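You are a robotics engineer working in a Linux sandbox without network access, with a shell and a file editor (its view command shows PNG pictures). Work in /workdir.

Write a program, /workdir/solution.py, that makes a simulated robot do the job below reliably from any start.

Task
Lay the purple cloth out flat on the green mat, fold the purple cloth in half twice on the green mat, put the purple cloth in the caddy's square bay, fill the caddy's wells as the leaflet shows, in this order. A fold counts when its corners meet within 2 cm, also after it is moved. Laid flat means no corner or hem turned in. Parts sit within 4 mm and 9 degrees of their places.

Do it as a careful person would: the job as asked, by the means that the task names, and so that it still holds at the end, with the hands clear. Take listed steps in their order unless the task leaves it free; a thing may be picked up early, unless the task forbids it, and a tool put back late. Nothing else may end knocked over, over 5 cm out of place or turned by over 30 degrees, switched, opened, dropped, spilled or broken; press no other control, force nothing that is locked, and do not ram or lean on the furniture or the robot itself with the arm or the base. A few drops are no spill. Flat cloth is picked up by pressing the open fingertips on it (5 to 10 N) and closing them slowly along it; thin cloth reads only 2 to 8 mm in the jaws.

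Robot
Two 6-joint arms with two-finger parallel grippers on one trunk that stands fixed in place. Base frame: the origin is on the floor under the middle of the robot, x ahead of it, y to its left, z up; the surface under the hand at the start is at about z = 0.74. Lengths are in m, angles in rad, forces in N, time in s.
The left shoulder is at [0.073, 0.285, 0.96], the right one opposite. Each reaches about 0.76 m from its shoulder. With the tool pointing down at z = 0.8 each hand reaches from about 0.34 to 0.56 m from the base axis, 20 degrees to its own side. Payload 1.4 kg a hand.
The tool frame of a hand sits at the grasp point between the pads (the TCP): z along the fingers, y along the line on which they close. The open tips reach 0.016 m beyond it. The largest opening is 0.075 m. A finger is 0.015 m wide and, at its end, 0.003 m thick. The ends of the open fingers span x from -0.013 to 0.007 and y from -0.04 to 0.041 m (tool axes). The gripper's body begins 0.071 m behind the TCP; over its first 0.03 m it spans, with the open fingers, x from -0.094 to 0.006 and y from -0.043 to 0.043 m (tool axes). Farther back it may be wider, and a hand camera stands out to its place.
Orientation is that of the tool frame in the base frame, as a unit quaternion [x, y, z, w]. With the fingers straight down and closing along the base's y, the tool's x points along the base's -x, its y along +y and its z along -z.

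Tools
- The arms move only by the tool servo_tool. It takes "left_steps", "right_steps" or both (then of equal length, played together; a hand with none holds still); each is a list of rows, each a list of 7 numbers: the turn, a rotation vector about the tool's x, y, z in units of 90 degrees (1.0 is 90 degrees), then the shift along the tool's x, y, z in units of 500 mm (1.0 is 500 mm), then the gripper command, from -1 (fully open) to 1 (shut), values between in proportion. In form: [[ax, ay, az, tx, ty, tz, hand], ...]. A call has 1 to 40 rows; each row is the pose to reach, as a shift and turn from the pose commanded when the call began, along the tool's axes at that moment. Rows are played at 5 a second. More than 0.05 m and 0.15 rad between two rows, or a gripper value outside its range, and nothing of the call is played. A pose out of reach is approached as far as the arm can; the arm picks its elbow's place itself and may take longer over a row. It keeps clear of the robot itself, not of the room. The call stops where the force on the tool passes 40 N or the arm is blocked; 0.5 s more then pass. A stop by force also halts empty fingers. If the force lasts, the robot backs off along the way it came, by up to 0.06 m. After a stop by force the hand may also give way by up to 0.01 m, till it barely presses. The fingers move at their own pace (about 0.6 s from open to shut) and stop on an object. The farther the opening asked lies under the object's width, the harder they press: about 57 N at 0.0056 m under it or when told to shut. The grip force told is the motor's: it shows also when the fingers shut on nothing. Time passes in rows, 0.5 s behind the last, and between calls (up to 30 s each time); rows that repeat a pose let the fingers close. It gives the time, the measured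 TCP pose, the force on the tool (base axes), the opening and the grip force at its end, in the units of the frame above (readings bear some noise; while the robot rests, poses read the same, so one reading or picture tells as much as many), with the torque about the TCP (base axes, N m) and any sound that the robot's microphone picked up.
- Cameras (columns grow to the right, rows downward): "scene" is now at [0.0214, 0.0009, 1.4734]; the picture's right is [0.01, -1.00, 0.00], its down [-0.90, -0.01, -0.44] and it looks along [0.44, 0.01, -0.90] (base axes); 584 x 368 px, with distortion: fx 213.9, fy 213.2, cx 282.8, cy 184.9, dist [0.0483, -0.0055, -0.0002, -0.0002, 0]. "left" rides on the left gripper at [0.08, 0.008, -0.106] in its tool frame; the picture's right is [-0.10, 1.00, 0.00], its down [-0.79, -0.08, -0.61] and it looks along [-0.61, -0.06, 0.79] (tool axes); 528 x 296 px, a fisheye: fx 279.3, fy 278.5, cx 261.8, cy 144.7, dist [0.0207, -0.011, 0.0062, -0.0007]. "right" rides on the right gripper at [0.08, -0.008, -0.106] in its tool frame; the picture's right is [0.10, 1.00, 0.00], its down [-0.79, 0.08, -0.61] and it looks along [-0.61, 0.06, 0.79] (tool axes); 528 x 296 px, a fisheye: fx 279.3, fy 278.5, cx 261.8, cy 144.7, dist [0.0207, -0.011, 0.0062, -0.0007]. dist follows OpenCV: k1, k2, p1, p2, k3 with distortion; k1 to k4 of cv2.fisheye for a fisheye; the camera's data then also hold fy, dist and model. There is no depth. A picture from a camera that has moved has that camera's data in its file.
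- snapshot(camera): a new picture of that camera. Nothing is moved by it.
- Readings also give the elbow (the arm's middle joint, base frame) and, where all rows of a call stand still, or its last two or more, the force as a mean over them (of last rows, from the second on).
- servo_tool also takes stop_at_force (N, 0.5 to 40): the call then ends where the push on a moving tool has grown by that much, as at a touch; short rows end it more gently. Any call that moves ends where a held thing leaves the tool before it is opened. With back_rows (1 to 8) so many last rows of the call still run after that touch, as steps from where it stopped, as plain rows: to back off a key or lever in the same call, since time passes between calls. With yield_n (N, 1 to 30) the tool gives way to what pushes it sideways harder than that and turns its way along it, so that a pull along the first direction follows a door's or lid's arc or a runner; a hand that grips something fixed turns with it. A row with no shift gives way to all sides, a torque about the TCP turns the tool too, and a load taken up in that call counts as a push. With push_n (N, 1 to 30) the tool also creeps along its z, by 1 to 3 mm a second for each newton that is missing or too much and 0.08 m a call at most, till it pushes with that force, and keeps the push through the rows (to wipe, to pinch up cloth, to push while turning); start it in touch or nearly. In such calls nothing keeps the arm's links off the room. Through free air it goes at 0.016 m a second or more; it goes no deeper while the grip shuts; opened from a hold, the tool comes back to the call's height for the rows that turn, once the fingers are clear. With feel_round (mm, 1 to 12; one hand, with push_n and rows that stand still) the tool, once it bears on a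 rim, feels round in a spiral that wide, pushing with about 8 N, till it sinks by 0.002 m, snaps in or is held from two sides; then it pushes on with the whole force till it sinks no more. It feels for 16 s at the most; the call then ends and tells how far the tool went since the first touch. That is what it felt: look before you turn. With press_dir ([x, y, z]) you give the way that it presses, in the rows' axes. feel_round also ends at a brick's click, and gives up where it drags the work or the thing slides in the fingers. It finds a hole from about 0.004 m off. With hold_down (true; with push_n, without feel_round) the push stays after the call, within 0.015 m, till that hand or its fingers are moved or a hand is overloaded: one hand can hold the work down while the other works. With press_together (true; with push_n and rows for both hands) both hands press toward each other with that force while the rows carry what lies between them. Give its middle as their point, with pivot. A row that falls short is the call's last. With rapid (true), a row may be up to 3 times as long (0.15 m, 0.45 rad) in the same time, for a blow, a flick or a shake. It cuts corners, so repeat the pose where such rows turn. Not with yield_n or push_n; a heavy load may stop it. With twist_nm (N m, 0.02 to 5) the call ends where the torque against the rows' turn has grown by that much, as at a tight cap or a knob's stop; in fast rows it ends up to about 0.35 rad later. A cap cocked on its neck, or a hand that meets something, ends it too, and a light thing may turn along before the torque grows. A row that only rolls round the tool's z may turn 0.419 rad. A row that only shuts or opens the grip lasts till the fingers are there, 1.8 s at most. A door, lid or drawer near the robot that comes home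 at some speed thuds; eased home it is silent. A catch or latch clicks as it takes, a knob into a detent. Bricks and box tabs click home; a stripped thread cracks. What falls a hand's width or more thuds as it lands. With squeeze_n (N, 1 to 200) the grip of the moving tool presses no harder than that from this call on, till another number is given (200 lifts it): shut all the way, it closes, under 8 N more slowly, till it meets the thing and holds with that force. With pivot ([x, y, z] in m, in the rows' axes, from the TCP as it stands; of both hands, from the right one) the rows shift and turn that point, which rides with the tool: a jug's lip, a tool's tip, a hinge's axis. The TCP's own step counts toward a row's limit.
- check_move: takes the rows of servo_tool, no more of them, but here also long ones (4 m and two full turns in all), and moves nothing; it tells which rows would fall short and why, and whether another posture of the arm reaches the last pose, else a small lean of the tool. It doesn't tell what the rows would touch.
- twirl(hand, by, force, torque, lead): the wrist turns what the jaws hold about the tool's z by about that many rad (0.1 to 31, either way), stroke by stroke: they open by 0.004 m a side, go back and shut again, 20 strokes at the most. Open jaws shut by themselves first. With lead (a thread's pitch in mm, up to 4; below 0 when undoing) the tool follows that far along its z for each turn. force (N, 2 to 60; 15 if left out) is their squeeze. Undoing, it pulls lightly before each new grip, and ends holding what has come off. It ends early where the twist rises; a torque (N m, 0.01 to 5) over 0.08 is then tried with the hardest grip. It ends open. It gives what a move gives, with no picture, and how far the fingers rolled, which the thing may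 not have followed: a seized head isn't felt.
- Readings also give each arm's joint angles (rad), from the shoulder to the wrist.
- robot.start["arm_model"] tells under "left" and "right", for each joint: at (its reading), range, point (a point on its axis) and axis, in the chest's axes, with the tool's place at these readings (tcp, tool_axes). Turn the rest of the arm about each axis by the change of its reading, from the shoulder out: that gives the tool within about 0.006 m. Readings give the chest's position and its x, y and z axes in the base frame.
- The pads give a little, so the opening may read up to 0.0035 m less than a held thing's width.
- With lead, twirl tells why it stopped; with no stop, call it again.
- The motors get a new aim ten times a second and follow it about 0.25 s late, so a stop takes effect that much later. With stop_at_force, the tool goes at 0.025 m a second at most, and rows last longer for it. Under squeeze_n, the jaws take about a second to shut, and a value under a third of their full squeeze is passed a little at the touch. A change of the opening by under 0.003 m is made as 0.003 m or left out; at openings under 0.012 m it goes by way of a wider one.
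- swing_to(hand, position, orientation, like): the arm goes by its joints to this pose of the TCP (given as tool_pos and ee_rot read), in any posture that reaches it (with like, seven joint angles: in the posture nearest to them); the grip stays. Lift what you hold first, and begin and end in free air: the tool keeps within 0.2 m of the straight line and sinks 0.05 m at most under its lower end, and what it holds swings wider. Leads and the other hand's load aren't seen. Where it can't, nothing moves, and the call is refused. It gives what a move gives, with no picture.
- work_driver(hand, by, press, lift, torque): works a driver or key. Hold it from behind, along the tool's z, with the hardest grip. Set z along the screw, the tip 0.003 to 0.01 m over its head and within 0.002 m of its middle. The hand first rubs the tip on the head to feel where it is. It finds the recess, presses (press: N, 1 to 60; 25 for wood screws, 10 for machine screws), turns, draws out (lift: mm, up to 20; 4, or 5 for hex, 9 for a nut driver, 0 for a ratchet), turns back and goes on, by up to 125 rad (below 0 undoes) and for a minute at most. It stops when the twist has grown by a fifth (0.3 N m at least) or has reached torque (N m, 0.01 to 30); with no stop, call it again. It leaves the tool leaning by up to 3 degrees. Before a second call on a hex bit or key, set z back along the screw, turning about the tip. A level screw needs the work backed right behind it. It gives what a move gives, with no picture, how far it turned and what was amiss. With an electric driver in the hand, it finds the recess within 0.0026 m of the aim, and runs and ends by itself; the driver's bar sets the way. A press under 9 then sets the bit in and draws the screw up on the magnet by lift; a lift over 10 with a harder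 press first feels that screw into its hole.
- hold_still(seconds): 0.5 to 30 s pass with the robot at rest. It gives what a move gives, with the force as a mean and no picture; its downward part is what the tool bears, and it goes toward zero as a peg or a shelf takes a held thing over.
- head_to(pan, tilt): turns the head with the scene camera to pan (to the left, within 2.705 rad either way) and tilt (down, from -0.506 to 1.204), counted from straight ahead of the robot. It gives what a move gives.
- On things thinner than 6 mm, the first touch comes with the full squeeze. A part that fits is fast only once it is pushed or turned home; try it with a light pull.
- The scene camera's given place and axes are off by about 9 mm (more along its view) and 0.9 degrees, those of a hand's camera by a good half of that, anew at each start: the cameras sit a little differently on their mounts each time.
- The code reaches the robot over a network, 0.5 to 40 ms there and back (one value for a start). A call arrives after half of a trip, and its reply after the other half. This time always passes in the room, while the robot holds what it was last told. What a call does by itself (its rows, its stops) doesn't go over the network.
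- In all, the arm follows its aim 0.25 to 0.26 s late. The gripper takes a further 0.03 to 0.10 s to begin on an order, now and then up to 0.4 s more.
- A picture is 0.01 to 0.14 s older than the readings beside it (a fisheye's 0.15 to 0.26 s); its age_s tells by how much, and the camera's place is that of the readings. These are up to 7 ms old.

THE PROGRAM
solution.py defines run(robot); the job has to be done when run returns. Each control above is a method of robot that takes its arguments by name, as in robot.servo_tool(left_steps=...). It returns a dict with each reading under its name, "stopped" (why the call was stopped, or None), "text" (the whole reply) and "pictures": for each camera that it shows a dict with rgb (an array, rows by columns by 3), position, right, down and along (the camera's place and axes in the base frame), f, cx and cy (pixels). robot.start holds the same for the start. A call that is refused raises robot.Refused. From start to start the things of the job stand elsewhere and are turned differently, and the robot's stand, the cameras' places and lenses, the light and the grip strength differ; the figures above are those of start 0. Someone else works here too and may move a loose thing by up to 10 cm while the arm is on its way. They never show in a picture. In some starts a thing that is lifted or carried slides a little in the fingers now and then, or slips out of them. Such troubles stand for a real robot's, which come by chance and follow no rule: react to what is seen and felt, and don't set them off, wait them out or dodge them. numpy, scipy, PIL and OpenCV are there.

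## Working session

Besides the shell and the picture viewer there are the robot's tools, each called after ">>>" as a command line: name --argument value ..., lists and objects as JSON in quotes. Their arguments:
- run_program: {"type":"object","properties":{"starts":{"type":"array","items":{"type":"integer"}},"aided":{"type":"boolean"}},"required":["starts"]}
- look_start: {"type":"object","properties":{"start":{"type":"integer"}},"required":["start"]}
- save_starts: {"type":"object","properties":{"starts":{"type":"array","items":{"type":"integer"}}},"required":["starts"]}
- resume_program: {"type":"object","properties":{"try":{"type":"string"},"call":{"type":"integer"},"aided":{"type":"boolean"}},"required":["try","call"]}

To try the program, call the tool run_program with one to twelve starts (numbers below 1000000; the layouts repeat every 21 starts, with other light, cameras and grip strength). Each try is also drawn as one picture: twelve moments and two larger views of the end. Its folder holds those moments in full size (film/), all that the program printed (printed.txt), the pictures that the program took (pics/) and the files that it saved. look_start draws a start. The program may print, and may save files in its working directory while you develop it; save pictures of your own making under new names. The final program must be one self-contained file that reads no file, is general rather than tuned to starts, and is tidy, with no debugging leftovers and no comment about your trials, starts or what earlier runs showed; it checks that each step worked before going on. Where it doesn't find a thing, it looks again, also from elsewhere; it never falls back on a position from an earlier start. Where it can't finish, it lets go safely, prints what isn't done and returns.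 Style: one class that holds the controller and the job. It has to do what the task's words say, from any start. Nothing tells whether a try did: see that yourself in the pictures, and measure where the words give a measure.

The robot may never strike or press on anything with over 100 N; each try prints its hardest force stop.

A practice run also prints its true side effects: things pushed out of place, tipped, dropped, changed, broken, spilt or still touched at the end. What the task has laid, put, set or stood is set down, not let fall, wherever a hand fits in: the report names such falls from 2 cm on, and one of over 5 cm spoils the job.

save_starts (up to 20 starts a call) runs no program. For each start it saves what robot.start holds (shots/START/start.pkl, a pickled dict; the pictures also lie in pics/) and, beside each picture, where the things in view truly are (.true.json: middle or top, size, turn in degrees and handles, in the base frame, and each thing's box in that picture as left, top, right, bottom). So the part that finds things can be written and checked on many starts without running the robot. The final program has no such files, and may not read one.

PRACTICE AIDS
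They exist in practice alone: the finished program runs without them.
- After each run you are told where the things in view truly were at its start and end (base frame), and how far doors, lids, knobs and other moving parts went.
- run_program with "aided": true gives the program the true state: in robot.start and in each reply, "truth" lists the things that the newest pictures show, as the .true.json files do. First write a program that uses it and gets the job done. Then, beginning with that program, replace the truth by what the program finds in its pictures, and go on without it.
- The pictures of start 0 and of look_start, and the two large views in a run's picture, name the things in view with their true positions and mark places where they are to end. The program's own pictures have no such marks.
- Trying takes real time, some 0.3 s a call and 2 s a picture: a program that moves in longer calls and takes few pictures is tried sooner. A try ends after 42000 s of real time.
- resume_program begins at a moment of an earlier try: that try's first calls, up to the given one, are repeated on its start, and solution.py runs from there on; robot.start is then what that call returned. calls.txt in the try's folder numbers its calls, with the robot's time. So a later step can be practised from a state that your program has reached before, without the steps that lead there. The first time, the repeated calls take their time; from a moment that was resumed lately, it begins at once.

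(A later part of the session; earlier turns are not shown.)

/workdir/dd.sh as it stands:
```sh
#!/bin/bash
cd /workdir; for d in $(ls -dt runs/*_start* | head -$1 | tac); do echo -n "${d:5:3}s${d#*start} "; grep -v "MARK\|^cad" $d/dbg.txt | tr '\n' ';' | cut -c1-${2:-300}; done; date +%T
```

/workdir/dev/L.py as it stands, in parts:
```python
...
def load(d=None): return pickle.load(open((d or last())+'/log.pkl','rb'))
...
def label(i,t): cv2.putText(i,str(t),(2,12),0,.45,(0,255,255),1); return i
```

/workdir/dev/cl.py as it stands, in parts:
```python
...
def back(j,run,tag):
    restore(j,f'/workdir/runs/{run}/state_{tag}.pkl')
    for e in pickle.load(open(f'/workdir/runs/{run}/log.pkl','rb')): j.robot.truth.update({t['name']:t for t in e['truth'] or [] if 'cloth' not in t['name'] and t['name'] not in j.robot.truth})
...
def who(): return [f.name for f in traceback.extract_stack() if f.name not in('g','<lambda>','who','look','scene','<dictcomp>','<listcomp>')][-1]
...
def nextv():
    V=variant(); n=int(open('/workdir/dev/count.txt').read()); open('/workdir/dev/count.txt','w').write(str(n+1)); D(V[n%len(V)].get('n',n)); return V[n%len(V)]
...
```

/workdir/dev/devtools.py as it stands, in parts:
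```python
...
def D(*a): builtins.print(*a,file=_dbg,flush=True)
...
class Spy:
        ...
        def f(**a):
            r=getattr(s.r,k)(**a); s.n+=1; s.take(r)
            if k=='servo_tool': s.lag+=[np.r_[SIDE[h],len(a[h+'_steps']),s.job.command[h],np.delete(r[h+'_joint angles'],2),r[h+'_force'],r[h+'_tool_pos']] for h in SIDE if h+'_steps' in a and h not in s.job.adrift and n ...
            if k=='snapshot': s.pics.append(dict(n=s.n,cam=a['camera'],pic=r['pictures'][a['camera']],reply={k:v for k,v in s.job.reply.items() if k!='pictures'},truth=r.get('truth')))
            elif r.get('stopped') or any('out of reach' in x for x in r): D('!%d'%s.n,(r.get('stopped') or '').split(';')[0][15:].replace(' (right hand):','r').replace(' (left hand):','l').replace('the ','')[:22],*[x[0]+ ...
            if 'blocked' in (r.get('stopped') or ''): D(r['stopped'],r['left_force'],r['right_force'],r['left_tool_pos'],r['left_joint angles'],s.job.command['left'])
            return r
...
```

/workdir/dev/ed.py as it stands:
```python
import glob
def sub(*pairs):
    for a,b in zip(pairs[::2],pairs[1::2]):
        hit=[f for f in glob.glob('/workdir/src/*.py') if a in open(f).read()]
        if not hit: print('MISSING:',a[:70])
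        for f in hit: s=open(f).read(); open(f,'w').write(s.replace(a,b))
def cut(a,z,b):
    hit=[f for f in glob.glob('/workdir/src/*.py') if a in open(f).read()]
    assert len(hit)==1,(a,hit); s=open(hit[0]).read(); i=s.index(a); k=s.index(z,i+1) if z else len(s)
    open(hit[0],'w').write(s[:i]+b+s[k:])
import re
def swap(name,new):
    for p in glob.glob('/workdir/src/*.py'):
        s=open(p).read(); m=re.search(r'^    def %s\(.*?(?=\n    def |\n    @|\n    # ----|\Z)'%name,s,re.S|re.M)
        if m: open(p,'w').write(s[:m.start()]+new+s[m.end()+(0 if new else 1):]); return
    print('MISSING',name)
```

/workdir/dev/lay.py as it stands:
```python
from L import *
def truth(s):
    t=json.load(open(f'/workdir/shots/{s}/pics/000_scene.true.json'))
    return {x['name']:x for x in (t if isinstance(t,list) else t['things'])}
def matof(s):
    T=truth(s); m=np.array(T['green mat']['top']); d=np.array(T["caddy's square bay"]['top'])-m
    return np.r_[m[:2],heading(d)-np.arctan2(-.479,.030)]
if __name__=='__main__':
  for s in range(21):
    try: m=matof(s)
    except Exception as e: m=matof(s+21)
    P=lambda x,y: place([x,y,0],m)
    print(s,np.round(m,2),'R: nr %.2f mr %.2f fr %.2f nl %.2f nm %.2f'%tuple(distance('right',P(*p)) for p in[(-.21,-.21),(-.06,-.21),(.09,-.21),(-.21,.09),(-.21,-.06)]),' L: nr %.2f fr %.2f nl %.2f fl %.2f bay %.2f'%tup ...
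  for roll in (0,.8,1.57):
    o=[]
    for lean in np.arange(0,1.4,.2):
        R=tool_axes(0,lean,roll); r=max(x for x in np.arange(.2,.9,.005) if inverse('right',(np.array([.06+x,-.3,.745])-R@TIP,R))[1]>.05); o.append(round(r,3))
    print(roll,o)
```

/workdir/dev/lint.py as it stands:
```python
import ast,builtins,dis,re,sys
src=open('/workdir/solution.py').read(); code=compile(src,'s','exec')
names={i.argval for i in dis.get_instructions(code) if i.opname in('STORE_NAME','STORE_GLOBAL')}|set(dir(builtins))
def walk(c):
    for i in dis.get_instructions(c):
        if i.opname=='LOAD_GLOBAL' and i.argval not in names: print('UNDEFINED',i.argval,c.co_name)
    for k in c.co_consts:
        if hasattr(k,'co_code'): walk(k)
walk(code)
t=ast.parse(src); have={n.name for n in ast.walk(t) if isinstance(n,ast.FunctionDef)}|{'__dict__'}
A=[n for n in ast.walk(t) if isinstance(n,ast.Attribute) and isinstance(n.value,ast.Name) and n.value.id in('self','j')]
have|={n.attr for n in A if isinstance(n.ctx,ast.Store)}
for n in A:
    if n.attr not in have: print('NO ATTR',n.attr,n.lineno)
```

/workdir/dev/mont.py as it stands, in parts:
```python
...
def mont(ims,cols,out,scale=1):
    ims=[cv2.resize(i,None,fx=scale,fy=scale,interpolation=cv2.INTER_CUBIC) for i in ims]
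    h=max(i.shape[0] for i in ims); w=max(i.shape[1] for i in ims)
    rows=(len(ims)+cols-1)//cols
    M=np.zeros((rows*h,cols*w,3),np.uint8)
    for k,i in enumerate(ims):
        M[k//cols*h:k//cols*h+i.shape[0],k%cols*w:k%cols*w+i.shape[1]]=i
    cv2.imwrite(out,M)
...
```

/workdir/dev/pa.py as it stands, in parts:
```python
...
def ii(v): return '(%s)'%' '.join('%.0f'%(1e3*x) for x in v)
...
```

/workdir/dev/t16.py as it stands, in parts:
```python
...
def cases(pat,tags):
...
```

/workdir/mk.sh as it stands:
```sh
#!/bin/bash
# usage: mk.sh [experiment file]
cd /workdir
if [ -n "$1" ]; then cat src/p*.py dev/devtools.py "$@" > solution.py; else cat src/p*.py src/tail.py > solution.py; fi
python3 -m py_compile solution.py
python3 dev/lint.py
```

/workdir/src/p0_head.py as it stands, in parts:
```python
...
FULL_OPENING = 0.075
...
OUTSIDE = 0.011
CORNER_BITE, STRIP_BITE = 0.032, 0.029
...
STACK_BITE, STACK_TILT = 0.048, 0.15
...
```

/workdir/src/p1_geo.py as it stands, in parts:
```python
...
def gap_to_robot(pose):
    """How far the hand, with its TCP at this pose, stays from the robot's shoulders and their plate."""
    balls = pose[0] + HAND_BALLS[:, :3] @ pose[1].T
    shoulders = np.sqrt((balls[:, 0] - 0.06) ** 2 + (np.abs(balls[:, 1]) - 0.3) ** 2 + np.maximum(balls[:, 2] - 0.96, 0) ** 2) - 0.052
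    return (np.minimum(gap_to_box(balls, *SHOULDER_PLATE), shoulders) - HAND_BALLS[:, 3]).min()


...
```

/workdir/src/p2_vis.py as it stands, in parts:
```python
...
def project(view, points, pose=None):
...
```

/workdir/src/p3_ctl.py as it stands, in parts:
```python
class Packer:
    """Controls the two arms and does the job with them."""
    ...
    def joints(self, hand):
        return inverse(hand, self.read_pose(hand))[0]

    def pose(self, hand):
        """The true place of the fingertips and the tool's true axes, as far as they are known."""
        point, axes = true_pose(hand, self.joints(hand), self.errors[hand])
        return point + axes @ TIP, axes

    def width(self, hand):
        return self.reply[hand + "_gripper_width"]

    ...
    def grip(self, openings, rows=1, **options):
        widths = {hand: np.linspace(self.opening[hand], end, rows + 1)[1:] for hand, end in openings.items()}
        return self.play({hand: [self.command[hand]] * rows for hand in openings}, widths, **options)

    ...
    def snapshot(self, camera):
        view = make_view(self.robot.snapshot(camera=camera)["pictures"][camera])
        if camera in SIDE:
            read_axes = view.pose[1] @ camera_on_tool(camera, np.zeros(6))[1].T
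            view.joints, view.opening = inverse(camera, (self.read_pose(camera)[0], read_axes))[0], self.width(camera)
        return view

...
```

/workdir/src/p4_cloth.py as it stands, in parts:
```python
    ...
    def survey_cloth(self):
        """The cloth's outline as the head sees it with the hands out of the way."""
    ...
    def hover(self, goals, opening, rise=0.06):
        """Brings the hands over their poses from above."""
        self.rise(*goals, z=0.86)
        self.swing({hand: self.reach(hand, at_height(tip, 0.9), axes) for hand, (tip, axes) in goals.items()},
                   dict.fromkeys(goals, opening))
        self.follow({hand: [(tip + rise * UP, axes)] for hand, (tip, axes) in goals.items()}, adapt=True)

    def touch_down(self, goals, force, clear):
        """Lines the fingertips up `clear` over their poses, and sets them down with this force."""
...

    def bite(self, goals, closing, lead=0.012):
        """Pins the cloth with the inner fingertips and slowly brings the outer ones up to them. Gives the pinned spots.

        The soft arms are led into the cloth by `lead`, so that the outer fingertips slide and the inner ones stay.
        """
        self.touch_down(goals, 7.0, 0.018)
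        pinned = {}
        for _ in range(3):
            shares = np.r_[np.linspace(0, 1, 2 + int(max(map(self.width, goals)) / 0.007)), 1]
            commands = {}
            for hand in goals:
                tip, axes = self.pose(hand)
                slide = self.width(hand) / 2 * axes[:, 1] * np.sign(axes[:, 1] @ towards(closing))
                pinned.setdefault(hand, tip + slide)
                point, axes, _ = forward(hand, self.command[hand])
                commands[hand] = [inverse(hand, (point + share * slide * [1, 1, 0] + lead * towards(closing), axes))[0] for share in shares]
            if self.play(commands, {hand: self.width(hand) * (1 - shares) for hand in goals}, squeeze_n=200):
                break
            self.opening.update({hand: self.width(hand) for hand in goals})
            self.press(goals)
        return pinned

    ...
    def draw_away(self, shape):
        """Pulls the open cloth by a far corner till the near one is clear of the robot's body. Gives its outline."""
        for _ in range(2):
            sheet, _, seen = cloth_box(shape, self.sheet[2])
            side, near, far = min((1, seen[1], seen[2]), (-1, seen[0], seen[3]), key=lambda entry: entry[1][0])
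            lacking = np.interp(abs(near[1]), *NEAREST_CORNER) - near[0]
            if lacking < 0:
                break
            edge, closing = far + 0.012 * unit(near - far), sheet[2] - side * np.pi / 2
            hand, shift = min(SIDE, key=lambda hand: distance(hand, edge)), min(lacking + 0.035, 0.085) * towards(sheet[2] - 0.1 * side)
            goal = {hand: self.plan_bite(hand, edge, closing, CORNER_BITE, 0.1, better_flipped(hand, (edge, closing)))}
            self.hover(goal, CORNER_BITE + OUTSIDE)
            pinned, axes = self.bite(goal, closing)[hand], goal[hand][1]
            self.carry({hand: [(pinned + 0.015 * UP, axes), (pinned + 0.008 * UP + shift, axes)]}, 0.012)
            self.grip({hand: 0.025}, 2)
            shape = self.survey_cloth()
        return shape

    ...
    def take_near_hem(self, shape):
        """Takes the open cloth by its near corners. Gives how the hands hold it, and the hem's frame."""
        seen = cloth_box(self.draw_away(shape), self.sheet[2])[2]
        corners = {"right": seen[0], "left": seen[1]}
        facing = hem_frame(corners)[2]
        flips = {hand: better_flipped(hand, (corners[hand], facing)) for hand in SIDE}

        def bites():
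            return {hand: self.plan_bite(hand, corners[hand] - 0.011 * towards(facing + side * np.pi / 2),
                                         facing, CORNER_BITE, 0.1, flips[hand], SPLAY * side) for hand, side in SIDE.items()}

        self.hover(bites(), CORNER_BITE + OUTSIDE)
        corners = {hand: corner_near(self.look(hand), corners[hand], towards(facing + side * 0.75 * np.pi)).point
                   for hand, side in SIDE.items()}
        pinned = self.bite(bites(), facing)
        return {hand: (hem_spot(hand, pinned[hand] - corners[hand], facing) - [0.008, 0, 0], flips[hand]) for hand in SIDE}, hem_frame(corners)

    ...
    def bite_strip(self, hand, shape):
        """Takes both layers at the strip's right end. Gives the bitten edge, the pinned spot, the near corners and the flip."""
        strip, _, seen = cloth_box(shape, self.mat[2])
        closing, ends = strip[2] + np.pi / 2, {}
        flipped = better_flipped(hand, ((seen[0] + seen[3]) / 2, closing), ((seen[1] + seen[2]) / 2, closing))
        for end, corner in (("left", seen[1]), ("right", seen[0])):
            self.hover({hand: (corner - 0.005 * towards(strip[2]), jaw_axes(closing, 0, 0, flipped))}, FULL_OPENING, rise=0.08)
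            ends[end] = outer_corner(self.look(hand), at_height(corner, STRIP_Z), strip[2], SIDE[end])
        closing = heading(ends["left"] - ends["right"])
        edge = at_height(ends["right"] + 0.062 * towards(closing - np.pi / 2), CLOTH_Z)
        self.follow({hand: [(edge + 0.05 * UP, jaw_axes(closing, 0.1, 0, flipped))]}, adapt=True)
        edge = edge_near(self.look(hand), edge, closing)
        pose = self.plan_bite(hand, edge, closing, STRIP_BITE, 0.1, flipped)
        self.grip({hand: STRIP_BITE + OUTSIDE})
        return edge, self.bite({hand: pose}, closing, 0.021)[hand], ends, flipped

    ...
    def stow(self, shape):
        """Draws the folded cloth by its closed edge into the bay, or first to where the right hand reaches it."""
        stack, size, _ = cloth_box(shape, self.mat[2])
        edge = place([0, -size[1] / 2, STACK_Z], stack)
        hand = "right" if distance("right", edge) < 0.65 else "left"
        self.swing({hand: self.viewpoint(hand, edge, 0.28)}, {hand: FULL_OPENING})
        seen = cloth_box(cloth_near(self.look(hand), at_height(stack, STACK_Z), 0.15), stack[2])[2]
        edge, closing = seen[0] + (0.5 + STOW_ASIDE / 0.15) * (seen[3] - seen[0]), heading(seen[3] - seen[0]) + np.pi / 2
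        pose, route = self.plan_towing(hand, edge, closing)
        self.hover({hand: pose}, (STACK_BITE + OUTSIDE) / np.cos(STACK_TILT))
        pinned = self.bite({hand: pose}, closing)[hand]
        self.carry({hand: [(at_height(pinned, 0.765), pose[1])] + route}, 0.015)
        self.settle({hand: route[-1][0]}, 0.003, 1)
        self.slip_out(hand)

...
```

>>> run_program --starts '[56,57,59,61,63,66,67,68,70,71,72,55]' --aided true

```text
start 56: the program ran to its end; ended at 293 s after 173 calls; force stops 0; side effects: none; picture: runs/145_start56/film.png
truly, at the start (base frame, m): purple cloth middle [0.511, 0.047, 0.749], its own corners [[0.604, -0.008, 0.762], [0.332, 0.086, 0.766], [0.388, 0.079, 0.748], [0.678, 0.085, 0.743]], 43% lying open; green mat top [0.557, 0.338, 0.741], turned -89.0 degrees; caddy's square bay top [0.596, -0.14, 0.745], turned -89.0 degrees; wax tin middle [0.418, -0.08, 0.76], turned -17.0 degrees; chrome paste tin middle [0.442, -0.241, 0.76], turned 85.0 degrees; alloy polish bottle middle [0.447, -0.323, 0.782], turned -72.0 degrees; touch-up paint bottle middle [0.341, -0.212, 0.77], turned 87.0 degrees; visor spray bottle middle [0.353, -0.359, 0.785], turned 80.0 degrees; saddle soap bottle middle [0.401, -0.165, 0.78], turned -20.0 degrees; spoke brush middle [0.331, -0.023, 0.777], turned 53.0 degrees; caddy middle [0.597, -0.201, 0.755], turned -89.0 degrees
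truly, at the end (base frame, m):

start 57: the program ran to its end; ended at 337 s after 196 calls; force stops 0; side effects: none; picture: runs/145_start57/film.png
truly, at the start (base frame, m): purple cloth middle [0.52, 0.054, 0.749], its own corners [[0.604, -0.013, 0.762], [0.348, 0.118, 0.766], [0.402, 0.103, 0.748], [0.69, 0.069, 0.743]], 43% lying open; green mat top [0.606, 0.336, 0.741], turned -97.0 degrees; caddy's square bay top [0.577, -0.143, 0.745], turned -97.0 degrees; wax tin middle [0.334, -0.17, 0.76], turned -175.0 degrees; chrome paste tin middle [0.393, -0.343, 0.76], turned -31.0 degrees; alloy polish bottle middle [0.401, -0.262, 0.782], turned 119.0 degrees; touch-up paint bottle middle [0.326, -0.303, 0.77], turned -99.0 degrees; visor spray bottle middle [0.313, -0.243, 0.785], turned 140.0 degrees; saddle soap bottle middle [0.358, -0.074, 0.78], turned 42.0 degrees; spoke brush middle [0.417, -0.145, 0.777], turned -44.0 degrees; caddy middle [0.57, -0.203, 0.755], turned -97.0 degrees
truly, at the end (base frame, m):

start 59: the program ran to its end; ended at 327 s after 196 calls; force stops 0; side effects: none; picture: runs/145_start59/film.png
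truly, at the start (base frame, m): purple cloth middle [0.489, 0.094, 0.749], its own corners [[0.573, 0.027, 0.762], [0.317, 0.157, 0.766], [0.371, 0.142, 0.748], [0.659, 0.109, 0.743]], 43% lying open; green mat top [0.574, 0.376, 0.741], turned -97.0 degrees; caddy's square bay top [0.547, -0.103, 0.745], turned -97.0 degrees; wax tin middle [0.394, -0.046, 0.76], turned 115.0 degrees; chrome paste tin middle [0.305, -0.215, 0.76], turned 105.0 degrees; alloy polish bottle middle [0.362, -0.145, 0.782], turned 16.0 degrees; touch-up paint bottle middle [0.297, -0.124, 0.77], turned 53.0 degrees; visor spray bottle middle [0.376, -0.301, 0.785], turned -156.0 degrees; saddle soap bottle middle [0.306, -0.041, 0.78], turned -69.0 degrees; spoke brush middle [0.387, -0.24, 0.777], turned -69.0 degrees; caddy middle [0.54, -0.163, 0.755], turned -97.0 degrees
truly, at the end (base frame, m):

start 61: the program ran to its end; ended at 363 s after 223 calls; force stops 0; side effects: none; picture: runs/145_start61/film.png
truly, at the start (base frame, m): purple cloth middle [0.477, 0.059, 0.749], its own corners [[0.584, 0.065, 0.762], [0.306, -0.009, 0.766], [0.357, 0.016, 0.748], [0.594, 0.184, 0.743]], 43% lying open; green mat top [0.352, 0.326, 0.741], turned -55.0 degrees; caddy's square bay top [0.651, -0.049, 0.745], turned -55.0 degrees; wax tin middle [0.549, -0.165, 0.76], turned -64.0 degrees; chrome paste tin middle [0.569, -0.356, 0.76], turned 127.0 degrees; alloy polish bottle middle [0.506, -0.255, 0.782], turned -2.0 degrees; touch-up paint bottle middle [0.423, -0.13, 0.77], turned 67.0 degrees; visor spray bottle middle [0.578, -0.227, 0.785], turned 84.0 degrees; saddle soap bottle middle [0.474, -0.201, 0.78], turned 53.0 degrees; spoke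 brush middle [0.474, -0.079, 0.777], turned 132.0 degrees
truly, at the end (base frame, m):

start 63: the program ran to its end; ended at 288 s after 177 calls; force stops 0; side effects: none; picture: runs/145_start63/film.png
truly, at the start (base frame, m): purple cloth middle [0.394, -0.103, 0.749], its own corners [[0.497, -0.137, 0.762], [0.211, -0.103, 0.766], [0.267, -0.099, 0.748], [0.549, -0.03, 0.743]], 43% lying open; green mat top [0.376, 0.191, 0.741], turned -77.0 degrees; caddy's square bay top [0.517, -0.268, 0.745], turned -77.0 degrees; wax tin middle [0.316, -0.39, 0.76], turned 96.0 degrees; chrome paste tin middle [0.383, -0.455, 0.76], turned -109.0 degrees; alloy polish bottle middle [0.378, -0.337, 0.782], turned -143.0 degrees; touch-up paint bottle middle [0.245, -0.412, 0.77], turned -130.0 degrees; visor spray bottle middle [0.303, -0.475, 0.785], turned 6.0 degrees; saddle soap bottle middle [0.279, -0.329, 0.78], turned 141.0 degrees; spoke brush middle [0.241, -0.201, 0.777], turned -31.0 degrees; caddy middle [0.531, -0.327, 0.755], turned -77.0 degrees
truly, at the end (base frame, m):

start 66: the program ran to its end; ended at 309 s after 185 calls; force stops 1, the hardest at 44 N; side effects: none; picture: runs/145_start66/film.png
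truly, at the start (base frame, m): purple cloth middle [0.547, 0.027, 0.749], its own corners [[0.631, -0.041, 0.762], [0.375, 0.091, 0.766], [0.43, 0.075, 0.748], [0.718, 0.041, 0.743]], 43% lying open; green mat top [0.633, 0.309, 0.741], turned -97.0 degrees; caddy's square bay top [0.605, -0.17, 0.745], turned -97.0 degrees; wax tin middle [0.457, -0.186, 0.76], turned -97.0 degrees; chrome paste tin middle [0.376, -0.358, 0.76], turned -109.0 degrees; alloy polish bottle middle [0.419, -0.284, 0.782], turned -168.0 degrees; touch-up paint bottle middle [0.451, -0.083, 0.77], turned -45.0 degrees; visor spray bottle middle [0.367, -0.117, 0.785], turned 2.0 degrees; saddle soap bottle middle [0.354, -0.186, 0.78], turned 33.0 degrees; spoke brush middle [0.329, -0.271, 0.777], turned 82.0 degrees; caddy middle [0.598, -0.231, 0.755], turned -97.0 degrees
truly, at the end (base frame, m):

start 67: the program ran to its end; ended at 305 s after 176 calls; force stops 0; side effects: none; picture: runs/145_start67/film.png
truly, at the start (base frame, m): purple cloth middle [0.485, 0.067, 0.749], its own corners [[0.561, -0.01, 0.762], [0.322, 0.151, 0.766], [0.375, 0.129, 0.748], [0.656, 0.061, 0.743]], 43% lying open; green mat top [0.604, 0.336, 0.741], turned -104.0 degrees; caddy's square bay top [0.519, -0.136, 0.745], turned -104.0 degrees; wax tin middle [0.35, -0.135, 0.76], turned 37.0 degrees; chrome paste tin middle [0.296, -0.302, 0.76], turned -45.0 degrees; alloy polish bottle middle [0.336, -0.237, 0.782], turned -118.0 degrees; touch-up paint bottle middle [0.283, -0.121, 0.77], turned 80.0 degrees; visor spray bottle middle [0.225, -0.309, 0.785], turned 80.0 degrees; saddle soap bottle middle [0.289, -0.025, 0.78], turned -131.0 degrees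; spoke brush middle [0.202, -0.25, 0.777], turned 137.0 degrees; caddy middle [0.504, -0.195, 0.755], turned -104.0 degrees
truly, at the end (base frame, m):

start 68: the program ran to its end; ended at 298 s after 183 calls; force stops 1, the hardest at 75 N; side effects: none; picture: runs/145_start68/film.png
truly, at the start (base frame, m): purple cloth middle [0.496, 0.03, 0.749], its own corners [[0.598, -0.005, 0.762], [0.313, 0.033, 0.766], [0.369, 0.037, 0.748], [0.652, 0.101, 0.743]], 43% lying open; green mat top [0.483, 0.324, 0.741], turned -77.0 degrees; caddy's square bay top [0.617, -0.136, 0.745], turned -77.0 degrees; wax tin middle [0.435, -0.325, 0.76], turned 78.0 degrees; chrome paste tin middle [0.519, -0.397, 0.76], turned 119.0 degrees; alloy polish bottle middle [0.332, -0.085, 0.782], turned -128.0 degrees; touch-up paint bottle middle [0.457, -0.171, 0.77], turned 120.0 degrees; visor spray bottle middle [0.402, -0.161, 0.785], turned -155.0 degrees; saddle soap bottle middle [0.453, -0.089, 0.78], turned -150.0 degrees; spoke brush middle [0.43, -0.229, 0.777], turned -91.0 degrees
truly, at the end (base frame, m):

start 70: the program ran to its end; ended at 310 s after 183 calls; force stops 0; side effects: none; picture: runs/145_start70/film.png
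truly, at the start (base frame, m): purple cloth middle [0.459, 0.081, 0.749], its own corners [[0.562, 0.047, 0.762], [0.276, 0.081, 0.766], [0.332, 0.086, 0.748], [0.614, 0.154, 0.743]], 43% lying open; green mat top [0.442, 0.375, 0.741], turned -77.0 degrees; caddy's square bay top [0.582, -0.084, 0.745], turned -77.0 degrees; wax tin middle [0.43, -0.119, 0.76], turned -78.0 degrees; chrome paste tin middle [0.496, -0.331, 0.76], turned -81.0 degrees; alloy polish bottle middle [0.392, -0.057, 0.782], turned 8.0 degrees; touch-up paint bottle middle [0.318, -0.111, 0.77], turned 51.0 degrees; visor spray bottle middle [0.422, -0.281, 0.785], turned -30.0 degrees; saddle soap bottle middle [0.37, -0.153, 0.78], turned 107.0 degrees; spoke brush middle [0.39, -0.361, 0.777], turned -106.0 degrees; caddy middle [0.596, -0.143, 0.755], turned -77.0 degrees
truly, at the end (base frame, m):

start 71: the program ran to its end; ended at 304 s after 179 calls; force stops 0; side effects: none; picture: runs/145_start71/film.png
truly, at the start (base frame, m): purple cloth middle [0.429, 0.107, 0.749], its own corners [[0.517, 0.046, 0.762], [0.253, 0.159, 0.766], [0.308, 0.148, 0.748], [0.598, 0.133, 0.743]], 43% lying open; green mat top [0.495, 0.394, 0.741], turned -93.0 degrees; caddy's square bay top [0.5, -0.085, 0.745], turned -93.0 degrees; wax tin middle [0.306, -0.125, 0.76], turned 164.0 degrees; chrome paste tin middle [0.352, -0.001, 0.76], turned 111.0 degrees; alloy polish bottle middle [0.244, -0.031, 0.782], turned 36.0 degrees; touch-up paint bottle middle [0.243, -0.194, 0.77], turned -21.0 degrees; visor spray bottle middle [0.348, -0.193, 0.785], turned 21.0 degrees; saddle soap bottle middle [0.261, -0.256, 0.78], turned -136.0 degrees; spoke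 brush middle [0.338, -0.313, 0.777], turned -81.0 degrees; caddy middle [0.496, -0.146, 0.755], turned -93.0 degrees
truly, at the end (base frame, m):

start 72: the program ran to its end; ended at 420 s after 251 calls; force stops 0; side effects: none; picture: runs/145_start72/film.png
truly, at the start (base frame, m): purple cloth middle [0.444, 0.077, 0.749], its own corners [[0.552, 0.077, 0.762], [0.27, 0.02, 0.766], [0.322, 0.042, 0.748], [0.568, 0.195, 0.743]], 43% lying open; green mat top [0.335, 0.351, 0.741], turned -58.0 degrees; caddy's square bay top [0.612, -0.041, 0.745], turned -58.0 degrees; wax tin middle [0.456, -0.142, 0.76], turned 160.0 degrees; chrome paste tin middle [0.543, -0.28, 0.76], turned -63.0 degrees; alloy polish bottle middle [0.486, -0.214, 0.782], turned 154.0 degrees; touch-up paint bottle middle [0.546, -0.206, 0.77], turned -146.0 degrees; visor spray bottle middle [0.487, -0.337, 0.785], turned -43.0 degrees; saddle soap bottle middle [0.374, -0.101, 0.78], turned -163.0 degrees; spoke brush middle [0.415, -0.217, 0.777], turned 168.0 degrees
truly, at the end (base frame, m):

start 55: the program ran to its end; ended at 273 s after 165 calls; force stops 0; side effects: none; picture: runs/145_start55/film.png
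truly, at the start (base frame, m): purple cloth middle [0.466, -0.228, 0.749], its own corners [[0.565, -0.271, 0.762], [0.284, -0.21, 0.766], [0.341, -0.211, 0.748], [0.628, -0.17, 0.744]], 42% lying open; green mat top [0.499, 0.062, 0.741], turned -82.0 degrees; caddy's square bay top [0.593, -0.408, 0.745], turned -82.0 degrees; wax tin middle [0.367, -0.499, 0.76], turned 136.0 degrees; chrome paste tin middle [0.439, -0.627, 0.76], turned 69.0 degrees; alloy polish bottle middle [0.345, -0.366, 0.782], turned -81.0 degrees; touch-up paint bottle middle [0.451, -0.516, 0.77], turned -21.0 degrees; visor spray bottle middle [0.41, -0.563, 0.785], turned -87.0 degrees; saddle soap bottle middle [0.43, -0.404, 0.78], turned 171.0 degrees; spoke brush middle [0.334, -0.569, 0.777], turned 102.0 degrees
truly, at the end (base frame, m):
```

```bash
cd /workdir && ./dd.sh 12 500
```

```text
145s55 @74 open 1.0 s296;w2.5/5.8;@101 A-4/12 B-5/5;w6.6;@135 A-11/9 B-5/5 D-1/10 M14;r-0.3;w10.9;@157 A-16/1 B-9/-2 D-5/3 M16;C(-62 58) top 0.782;
145s56 @75 open 1.0 s295;w5.4/4.0;@104 A-14/10 B3/8;w8.6;tow155(-14 -154)3deg B(-1 -3)C(1 -2);@145 A-9/25 B1/8 D6/28 M29;r-0.6;w11.9;@165 A-10/15 B-1/-3 D5/16 M20;C(-78 44) top 0.782;
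145s63 @75 open 1.0 s285;w3.0/5.9;@103 A7/12 B6/5;w7.8;tow55(-4 -32)2deg B(-0 -0)C(-1 1);@142 A4/10 B5/2 D0/8 M11;r-0.4;w9.2;@169 A0/11 B3/7 D-2/7 M11;C(-86 44) top 0.781;
145s68 !58  r:meet the other ar;@82 open 1.0 s292;!96 6l force on tool passe;w4.7/4.0;@118 A0/10 B2/5;w6.3;tow155(-9 -142)3deg B(3 -1)C(2 -0);@156 A-1/15 B2/5 D2/6 M15;r-0.5;w9.5;@175 A-2/7 B6/-5 D1/-4 M14;C(-84 51) top 0.784;
145s71 @78 open 1.0 s290;w3.8/4.9;@111 A1/11 B3/6;w4.6;tow165(-1 -145)0deg B(0 -3)C(0 -1);@148 A7/16 B2/0 D5/5 M17;r-0.7;w8.9;@171 A0/14 B2/-5 D0/-1 M19;C(-84 60) top 0.785;
145s67 @77 open 0.99 s287;w4.0/3.3;@110 A-12/14 B5/12;w6.9;tow170(-18 -151)4deg B(1 -2)C(-1 0);@145 A-8/12 B5/11 D9/11 M17;r-0.7;w12.2;@168 A-9/14 B1/3 D1/15 M17;C(-81 42) top 0.782;
145s70 @76 open 1.0 s295;w4.7;!86  l:the arm can't tak;!87  l:the arm can't tak;@90 open 0.97 s279;w3.6/3.8;@118 A0/6 B9/1;w7.9;tow160(-9 -154)3deg B(-3 -1)C(-3 -1);@157 A2/15 B7/2 D-1/5 M15;r-0.5;w12.4;@175 A-8/14 B5/0 D-11/0 M19;C(-75 47) top 0.779;
145s66 @76 open 1.0 s293;!93 6l force on tool passe;w5.2/5.2;@116 A11/5 B3/2;w6.5;tow150(-11 -123)2deg B(0 -3)C(-1 -2);@151 A5/2 B2/2 D3/0 M5;r-0.7;w12.0;@177 A-3/-9 B-2/-9 D-5/-15 M16;C(-85 60) top 0.779;
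145s59 @78 open 1.0 s292;w4.7/3.6;@109 A1/10 B8/5;w4.6;tow160(-2 -143)0deg B(0 -2)C(-0 0);@146 A4/14 B8/0 D1/4 M15;l-0.0;w10.7;@166 A1/-8 B8/-22 D-2/-20 M23;r-0.5;w11.4;@188 A-9/-24 B1/-40 D-12/-39 M41;C(-77 74) top 0.783;
145s57 @78 open 1.0 s296;w5.1/5.1;@110 A1/7 B6/4;w4.5;tow160(-4 -136)2deg B(-0 -1)C(1 0);@148 A2/8 B5/1 D-3/0 M9;l-0.2;w9.6;@169 A2/2 B9/-4 D-2/-7 M11;r-0.5;w9.6;@188 A-11/-22 B1/-20 D-17/-35 M39;C(-68 73) top 0.784;
145s72 !14  l:meet the robot's ;@77 open 0.96 s256 NOTFLAT;w3.6;@92 open 0.94 s254 NOTFLAT;w6.6;@108 open 0.92 s256 NOTFLAT;w4.0/3.6;@134 open 1.0 s295;w7.0;@152 open 0.96 s270 NOTFLAT;w4.0/3.6;@184 A-9/12 B4/7;w6.8;tow160(-5 -146)2deg B(0 -1)C(1 5);@222 A14/15 B0/0 D2/0 M21;r-0.7;w14.0;@243 A9/15 B1/-4 D8/-5 M21;C(-80 62) top 0.786;
145s61 !76  r:meet the robot's ;an arm was held up while it carried the cloth;!77  r:meet the robot's ;the right hand missed its corner of the cloth;the right hand missed its corner of the cloth;the left hand has no pose with enough room;the left hand has no pose with enough room;the left hand has no pose with enough room;EXC Trouble('the cloth could not be laid flat') ['experiment:2144', 'pack_cloth:1656', 'lay_flat:1652'];
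18:55:13
```

```bash
cd /workdir && sed -n '90,98p' runs/145_start68/calls.txt | cut -c1-260; echo; sed -n '88,95p' runs/145_start66/calls.txt | cut -c1-260; python3 - <<'E'
import numpy as np
np.set_printoptions(precision=3,suppress=True,linewidth=200)
L=np.load('/workdir/runs/145_start68/lag.npy'); L=L[(L[:,0]==1)&(L[:,-1]<.8)]
for r in L[8:22]: print(int(r[1]),r[2:8]-r[8:14],r[14:17],r[17:])
E
```

```text
90 159.4 s servo_tool
91 160.3 s servo_tool
92 161.1 s servo_tool
93 161.8 s servo_tool
94 162.6 s servo_tool
95 163.3 s servo_tool
96 164.9 s servo_tool
97 166.6 s servo_tool
98 167.4 s servo_tool

88 158.2 s servo_tool
89 159.0 s servo_tool
90 159.7 s servo_tool
91 160.5 s servo_tool
92 161.2 s servo_tool
93 162.8 s servo_tool
94 163.6 s servo_tool
95 164.3 s servo_tool
1 [-0.017 -0.013 -0.009  0.012  0.002 -0.012] [ 1.4 -2.1 -3.5] [0.292 0.376 0.773]
3 [-0.014 -0.012 -0.009  0.009 -0.002 -0.01 ] [ 0.1  0.4 -2.1] [0.291 0.377 0.774]
4 [-0.004 -0.003  0.014 -0.003 -0.006 -0.002] [ 0.2 -0.3  1.6] [0.263 0.364 0.774]
1 [ 0.002 -0.02  -0.01   0.013 -0.005 -0.003] [-1.  -0.5 -1.9] [0.264 0.366 0.776]
2 [ 0.011  0.014  0.008 -0.013  0.01   0.011] [-0.6  0.5  4.4] [0.261 0.364 0.758]
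1 [ 0.013  0.029  0.011 -0.029  0.013  0.013] [-3.3  0.8 12.4] [0.261 0.363 0.757]
4 [-0.001  0.018  0.003 -0.005  0.008 -0.003] [-1.5  1.6  0.6] [0.434 0.123 0.777]
1 [ 0.001  0.013 -0.01   0.001  0.008  0.006] [-4.4  1.5  0. ] [0.432 0.121 0.775]
1 [-0.002  0.013 -0.004  0.001  0.008 -0.002] [-4.3  1.7  0.7] [0.436 0.12  0.778]
2 [-0.005  0.015  0.017 -0.016  0.006  0.001] [ 3.5 -2.6  2.5] [0.435 0.12  0.761]
1 [-0.003  0.029  0.019 -0.029  0.006 -0.001] [ 1.2 -0.7  6.5] [0.435 0.121 0.76 ]
1 [-0.003  0.034  0.02  -0.036  0.006 -0.001] [ 1.3 -1.2  6.2] [0.435 0.121 0.76 ]
1 [-0.001  0.041  0.02  -0.041  0.006 -0.001] [-0.6  0.8  8.8] [0.435 0.122 0.759]
8 [-0.019  0.043  0.04  -0.015  0.045 -0.021] [ 3.  -4.4 10.6] [0.433 0.143 0.762]
```

```bash
cd /workdir && python3 - <<'E'
import numpy as np,pickle
np.set_printoptions(precision=3,suppress=True,linewidth=200)
for s in (68,66):
  L=np.load('/workdir/runs/145_start%d/lag.npy'%s); k=[i for i,r in enumerate(L) if r[0]==1 and r[16]>7 and r[-1]<.8]
  P=[e for e in pickle.load(open('/workdir/runs/145_start%d/log.pkl'%s,'rb')) if e['n'] in range(84,92)]
  p=np.array(P[-1]['reply']['left_tool_pos']); i=[i for i in k if np.linalg.norm(L[i,17:19]-p[:2])<.03][0]
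  for r in L[i-2:i+14]: print(s,'lr'[int(r[0]<0)],int(r[1]),r[2:8]-r[8:14],r[14:17],r[17:],r[8:14] if r[1]>1 else '')
E
```

```text
68 l 2 [ 0.011  0.014  0.008 -0.013  0.01   0.011] [-0.6  0.5  4.4] [0.261 0.364 0.758] [-0.576  0.232  2.658  0.168  1.478  1.182]
68 r 2 [-0.003  0.014  0.017 -0.012 -0.003  0.002] [0.1 1.4 5.6] [0.322 0.106 0.769] [ 1.056  0.962  1.257  0.717  1.583 -0.641]
68 l 1 [ 0.013  0.029  0.011 -0.029  0.013  0.013] [-3.3  0.8 12.4] [0.261 0.363 0.757] 
68 r 1 [-0.003  0.02   0.019 -0.019 -0.003  0.002] [0.9 1.2 4. ] [0.322 0.106 0.769] 
68 r 1 [-0.005  0.028  0.022 -0.031 -0.003  0.   ] [-0.5  1.8  4.9] [0.322 0.106 0.769] 
68 r 1 [-0.005  0.035  0.024 -0.038 -0.003  0.   ] [-1.3  0.2  6.4] [0.322 0.106 0.769] 
68 r 1 [-0.005  0.039  0.025 -0.045 -0.003  0.   ] [-0.6 -0.4  7. ] [0.322 0.106 0.768] 
68 l 31 [-0.008  0.005 -0.021  0.014  0.006 -0.014] [ 0.3 -0.2 -0.4] [0.07  0.516 0.991] [-1.484 -0.168  1.922  1.253  1.613 -0.045]
68 r 31 [-0.005 -0.003 -0.002  0.01  -0.009  0.009] [-1.  -1.5  1.6] [ 0.075 -0.554  0.991] [-1.503 -0.035  1.801  1.227  1.604  0.082]
68 l 10 [0.011 0.009 0.005 0.    0.    0.001] [-1.4 -0.1  0.7] [0.298 0.393 0.914] [-0.332  0.105  1.974  1.028  1.606 -0.098]
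68 l 3 [ 0.007  0.003  0.012 -0.003  0.006  0.01 ] [0.8 0.2 0.8] [0.299 0.392 0.839] [-0.325  0.229  2.155  0.726  1.611 -0.091]
68 l 2 [ 0.    -0.019 -0.006  0.004  0.003  0.006] [ 0.5  0.7 -2. ] [0.3   0.391 0.877] [-0.318  0.162  2.068  0.881  1.614 -0.087]
68 l 8 [ 0.009  0.011 -0.01   0.008  0.001  0.015] [-2.   1.5 -0.5] [0.38  0.092 0.916] [0.511 0.525 1.408 1.166 1.597 0.744]
68 l 3 [ 0.008  0.006  0.012 -0.006  0.008  0.007] [1.  0.3 1.4] [0.378 0.091 0.839] [0.517 0.606 1.599 0.902 1.604 0.757]
68 l 3 [-0.001  0.013 -0.008  0.005  0.007  0.   ] [-5.2  1.5 -0.3] [0.44  0.106 0.813] [0.45  0.887 1.216 1.061 1.679 0.677]
68 l 1 [-0.001  0.012 -0.007  0.007  0.007  0.   ] [-1.4  0.8  0.1] [0.441 0.105 0.812] Traceback (most recent call last):
  File "<stdin>", line 6, in <module>
IndexError: list index out of range
```

```bash
cd /workdir && cat > dev/e58.py <<'E'
_p=Packer.play
def pl(j,c,o=None,**k):
    r=_p(j,c,o,**k)
    if who() in('pl',) and 'bite' in [f.name for f in traceback.extract_stack()]:
        D(j.robot.n,len(next(iter(c.values()))),'F',j.reply['left_force'],'T',j.reply['left_wrist_torque'],ii(j.pose('left')[0]),'w%.0f'%(1e3*j.width('left')),j.joints('left'),j.reply['stopped'] or '')
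    return r
Packer.play=pl
def experiment(j):
    V=nextv(); back(j,*V['at']); j.take_near_hem(j.survey_cloth()); D(j.pose('left')[1], gap_to_robot(j.pose('left')))
E
echo "[dict(at=('145_start68',82))]" > dev/variant.txt; echo 0 > dev/count.txt; ./mk.sh dev/cl.py dev/pa.py dev/ca.py dev/e58.py
```

```text
(no output)
```

>>> resume_program --try "145_start68" --call 82 --aided true

```text
start 68: the program ran to its end; ended at 167 s after 12 calls; force stops 0; side effects: none; picture: runs/146_start68/film.png
truly, at the start (base frame, m): purple cloth middle [0.496, 0.03, 0.749], its own corners [[0.598, -0.005, 0.762], [0.313, 0.033, 0.766], [0.369, 0.037, 0.748], [0.652, 0.101, 0.743]], 43% lying open; green mat top [0.483, 0.324, 0.741], turned -77.0 degrees; caddy's square bay top [0.617, -0.136, 0.745], turned -77.0 degrees; wax tin middle [0.435, -0.325, 0.76], turned 78.0 degrees; chrome paste tin middle [0.519, -0.397, 0.76], turned 119.0 degrees; alloy polish bottle middle [0.332, -0.085, 0.782], turned -128.0 degrees; touch-up paint bottle middle [0.457, -0.171, 0.77], turned 120.0 degrees; visor spray bottle middle [0.402, -0.161, 0.785], turned -155.0 degrees; saddle soap bottle middle [0.453, -0.089, 0.78], turned -150.0 degrees; spoke brush middle [0.43, -0.229, 0.777], turned -91.0 degrees
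truly, at the end (base frame, m):
```

```bash
cd /workdir && cat $(ls -dt runs/*_start* | head -1)/dbg.txt | cut -c1-400
```

```text
0
@2 open 1.0 s292
EXC Trouble('a corner of the cloth is not where it was expected') ['experiment:2147', 'take_near_hem:1502', 'corner_near:616']
MARK end 6 t 157
```

```bash
cd /workdir/dev && sed -n 1,14p t16.py | cut -c1-220; cat > t70.py <<'E'
from t16 import *
ims=[]
for pat in sys.argv[1].split(','):
  for d,e,T in list(cases(pat,sys.argv[2].split(','))):
    i=np.clip(bgr(e['pic']['rgb'])*1.3,0,255).astype(np.uint8).copy(); v=vw(e)
    cv2.drawContours(i,cv2.findContours(e['hidden'].astype(np.uint8),cv2.RETR_LIST,1)[0],-1,(0,0,255),1)
    for n,p in zip('ABCD',project(v,T)): cv2.circle(i,tuple(np.clip(p,-99,999).astype(int).tolist()),3,(0,255,255))
    ims.append(label(i,d[-12:]+' '+e['tag'][:8]+e['tag'][-5:]))
mont(ims,int(sys.argv[3]),'/workdir/view/a.png',float(sys.argv[4]))
E
python3 t70.py 146_start68,145_start68,145_start66 "take_near_hem l" 3 0.8
```

```text
from lay import *
def cases(pat,tags):
  for d in sorted(glob.glob('/workdir/runs/'+pat)):
    s=int(d.split('start')[1])%21
    try: tm=matof(s)
    except Exception: tm=matof(s+21)
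    try: L=load(d)
    except Exception: continue
    for e in L:
        if e['cam']!='scene' and any(t in e.get('tag','') for t in tags):
            c=[t for t in e['truth'] or [] if t['name']=='purple cloth']
            if c: yield d[-12:].strip('s/'),e,place(local(c[0]['own_corners'],tm),e['mat'])
if __name__=='__main__':
  ims=[]
```

View /workdir/view/a.png

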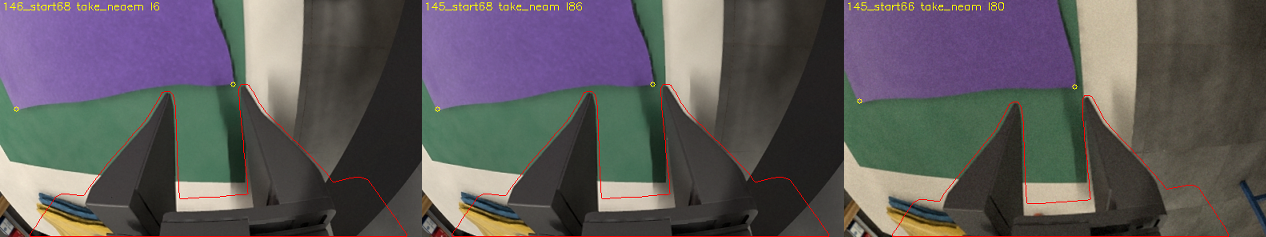

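```bash
cd /workdir && cat > dev/x.py <<'E'
from ed import *
sub('self.hover(bites(), CORNER_BITE + OUTSIDE)','self.hover(bites(), FULL_OPENING)',
'pinned = self.bite(bites(), facing)','pinned = self.bite(bites(), facing, CORNER_BITE)',
'self.hover(goal, CORNER_BITE + OUTSIDE)','self.hover(goal, FULL_OPENING)',
'self.bite(goal, closing)[hand], goal','self.bite(goal, closing, CORNER_BITE)[hand], goal',
'''        self.grip({hand: STRIP_BITE + OUTSIDE})
        return edge, self.bite({hand: pose}, closing, 0.021)''','''        return edge, self.bite({hand: pose}, closing, STRIP_BITE, 0.021)''',
'''        self.hover({hand: pose}, (STACK_BITE + OUTSIDE) / np.cos(STACK_TILT))
        pinned = self.bite({hand: pose}, closing)[hand]''','''        self.hover({hand: pose}, FULL_OPENING)
        pinned = self.bite({hand: pose}, closing, STACK_BITE)[hand]''',
'def bite(self, goals, closing, lead=0.012):','def bite(self, goals, closing, depth, lead=0.012):',
'''        self.touch_down(goals, 7.0, 0.018)
        pinned = {}''','''        self.grip(dict.fromkeys(goals, depth + OUTSIDE))
        self.touch_down(goals, 7.0, 0.018)
        pinned = {}''')
E
cd dev; python3 x.py; cd ..; cat > dev/e58.py <<'E'
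_p=Packer.play
def pl(j,c,o=None,**k):
    if 'bite' not in [f.name for f in traceback.extract_stack()]: return _p(j,c,o,**k)
    n=len(next(iter(c.values())))
    for cc,oo in ([({h:v[i:i+1] for h,v in c.items()},{h:v[i:i+1] for h,v in o.items()}) for i in range(n)] if k and j.V.get('split') else [(c,o)]):
        r=_p(j,cc,oo,**k)
        if 'left' in c: D(j.robot.n,n,'F',j.reply['left_force'],'T',j.reply['left_wrist_torque'],ii(j.pose('left')[0]),'w%.0f'%(1e3*j.width('left')),j.joints('left').round(3),j.reply['stopped'] or '')
    return r
Packer.play=pl
def experiment(j):
    V=nextv(); back(j,*V['at']); j.V=V; j.take_near_hem(j.survey_cloth()); D(j.pose('left')[1], gap_to_robot(j.pose('left')))
E
echo 0 > dev/count.txt; ./mk.sh dev/cl.py dev/pa.py dev/ca.py dev/e58.py
```

```text
(no output)
```

>>> resume_program --try "145_start68" --call 82 --aided true

```text
start 68: the program ran to its end; ended at 173 s after 22 calls; force stops 0; side effects: pk cloth is still touched; picture: runs/147_start68/film.png
truly, at the start (base frame, m): purple cloth middle [0.496, 0.03, 0.749], its own corners [[0.598, -0.005, 0.762], [0.313, 0.033, 0.766], [0.369, 0.037, 0.748], [0.652, 0.101, 0.743]], 43% lying open; green mat top [0.483, 0.324, 0.741], turned -77.0 degrees; caddy's square bay top [0.617, -0.136, 0.745], turned -77.0 degrees; wax tin middle [0.435, -0.325, 0.76], turned 78.0 degrees; chrome paste tin middle [0.519, -0.397, 0.76], turned 119.0 degrees; alloy polish bottle middle [0.332, -0.085, 0.782], turned -128.0 degrees; touch-up paint bottle middle [0.457, -0.171, 0.77], turned 120.0 degrees; visor spray bottle middle [0.402, -0.161, 0.785], turned -155.0 degrees; saddle soap bottle middle [0.453, -0.089, 0.78], turned -150.0 degrees; spoke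 brush middle [0.43, -0.229, 0.777], turned -91.0 degrees
truly, at the end (base frame, m): purple cloth middle [0.459, 0.101, 0.799], its own corners [[0.476, -0.03, 0.946], [0.343, -0.013, 0.748], [0.395, 0.284, 0.744], [0.573, 0.082, 0.743]], 55% lying open; green mat top [0.483, 0.324, 0.741], turned -77.0 degrees; caddy's square bay top [0.617, -0.136, 0.745], turned -77.0 degrees; alloy polish bottle middle [0.332, -0.085, 0.782], turned -128.0 degrees; touch-up paint bottle middle [0.457, -0.171, 0.77], turned 120.0 degrees; visor spray bottle middle [0.402, -0.161, 0.785], turned -155.0 degrees; saddle soap bottle middle [0.453, -0.089, 0.78], turned -150.0 degrees; orange t-shirt middle [0.258, 0.672, 0.778], its own corners (two of the hem, then the upper outer ends) [[0.186, 0.655, 0.741], [0.252, 0.684, 0.741], [0.331, 0.591, 0.741], [0.191, 0.742, 0.741]], the middle of its top edge [0.337, 0.679, 0.747], 19% lying open; caddy middle [0.63, -0.196, 0.755], turned -77.0 degrees; polishing kit leaflet middle [0.839, -0.068, 0.873], turned -77.0 degrees; folded yellow t-shirt middle [0.482, 0.732, 0.771], turned -76.0 degrees; folded blue t-shirt middle [0.494, 0.727, 0.75], turned -79.0 degrees
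```

```bash
cd /workdir && cat $(ls -dt runs/*_start* | head -1)/dbg.txt | cut -c1-500
```

```text
0
@2 open 1.0 s292
9 1 F [-0.1, 0.3, 0.7] T [0.02, 0.05, 0.0] (274 374 800) w43 [-0.543 -0.002  2.563  0.485  1.473  1.218] 
10 4 F [0.1, -0.2, 1.9] T [-0.06, 0.03, 0.04] (263 374 759) w43 [-0.567  0.143  2.651  0.265  1.48   1.192] 
11 1 F [-1.9, -0.5, 0.8] T [-0.04, -0.01, -0.01] (266 375 759) w43 [-0.563  0.158  2.631  0.278  1.482  1.193] 
12 1 F [0.2, 0.1, -1.7] T [-0.02, -0.02, 0.04] (267 377 762) w43 [-0.568  0.152  2.617  0.301  1.48   1.192] 
13 2 F [-2.2, 0.3, 7.3] T [0.04, -0.04, 0.08] (264 374 742) w43 [-0.567  0.227  2.667  0.162  1.48   1.183] 
14 1 F [-2.6, 1.2, 9.8] T [0.09, -0.07, 0.03] (263 374 742) w43 [-0.564  0.227  2.668  0.16   1.48   1.184] 
16 9 F [-5.8, 1.8, 11.8] T [0.06, 0.02, 0.0] (283 378 743) w4 [-0.532  0.298  2.55   0.242  1.48   1.207] 
[[ 0.2095 -0.9746  0.0796]
 [-0.9711 -0.2169 -0.0993]
 [ 0.114  -0.0565 -0.9919]] 0.042751692153840976
MARK end 16 t 166
!18 5l held thing left too
```

```bash
cd /workdir && grep -l "force on tool" runs/1[0-4]*/dbg.txt | while read f; do echo -n "${f:5:11} $(grep -o '![0-9]* [0-9]*[lr] force' $f | tr '\n' ' ' | sed 's/ force//g')| "; done; echo; ls -d runs/1[0-4]* | wc -l; cat > dev/e58.py <<'E'
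def experiment(j):
    D(j.reply['text'][:1500]); back(j,'145_start68',82); j.snapshot('left'); j.snapshot('scene')
E
./mk.sh dev/cl.py dev/pa.py dev/ca.py dev/e58.py
```

```text
102_start62 !114 3l !150 3l | 145_start66 !93 6l | 145_start68 !96 6l | 
101
```

>>> resume_program --try "145_start68" --call 96 --aided true

```text
start 68: the program ran to its end; ended at 178 s after 10 calls; force stops 1, the hardest at 75 N; side effects: none; picture: runs/148_start68/film.png
truly, at the start (base frame, m): purple cloth middle [0.496, 0.03, 0.749], its own corners [[0.598, -0.005, 0.762], [0.313, 0.033, 0.766], [0.369, 0.037, 0.748], [0.652, 0.101, 0.743]], 43% lying open; green mat top [0.483, 0.324, 0.741], turned -77.0 degrees; caddy's square bay top [0.617, -0.136, 0.745], turned -77.0 degrees; wax tin middle [0.435, -0.325, 0.76], turned 78.0 degrees; chrome paste tin middle [0.519, -0.397, 0.76], turned 119.0 degrees; alloy polish bottle middle [0.332, -0.085, 0.782], turned -128.0 degrees; touch-up paint bottle middle [0.457, -0.171, 0.77], turned 120.0 degrees; visor spray bottle middle [0.402, -0.161, 0.785], turned -155.0 degrees; saddle soap bottle middle [0.453, -0.089, 0.78], turned -150.0 degrees; spoke brush middle [0.43, -0.229, 0.777], turned -91.0 degrees
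truly, at the end (base frame, m):
```

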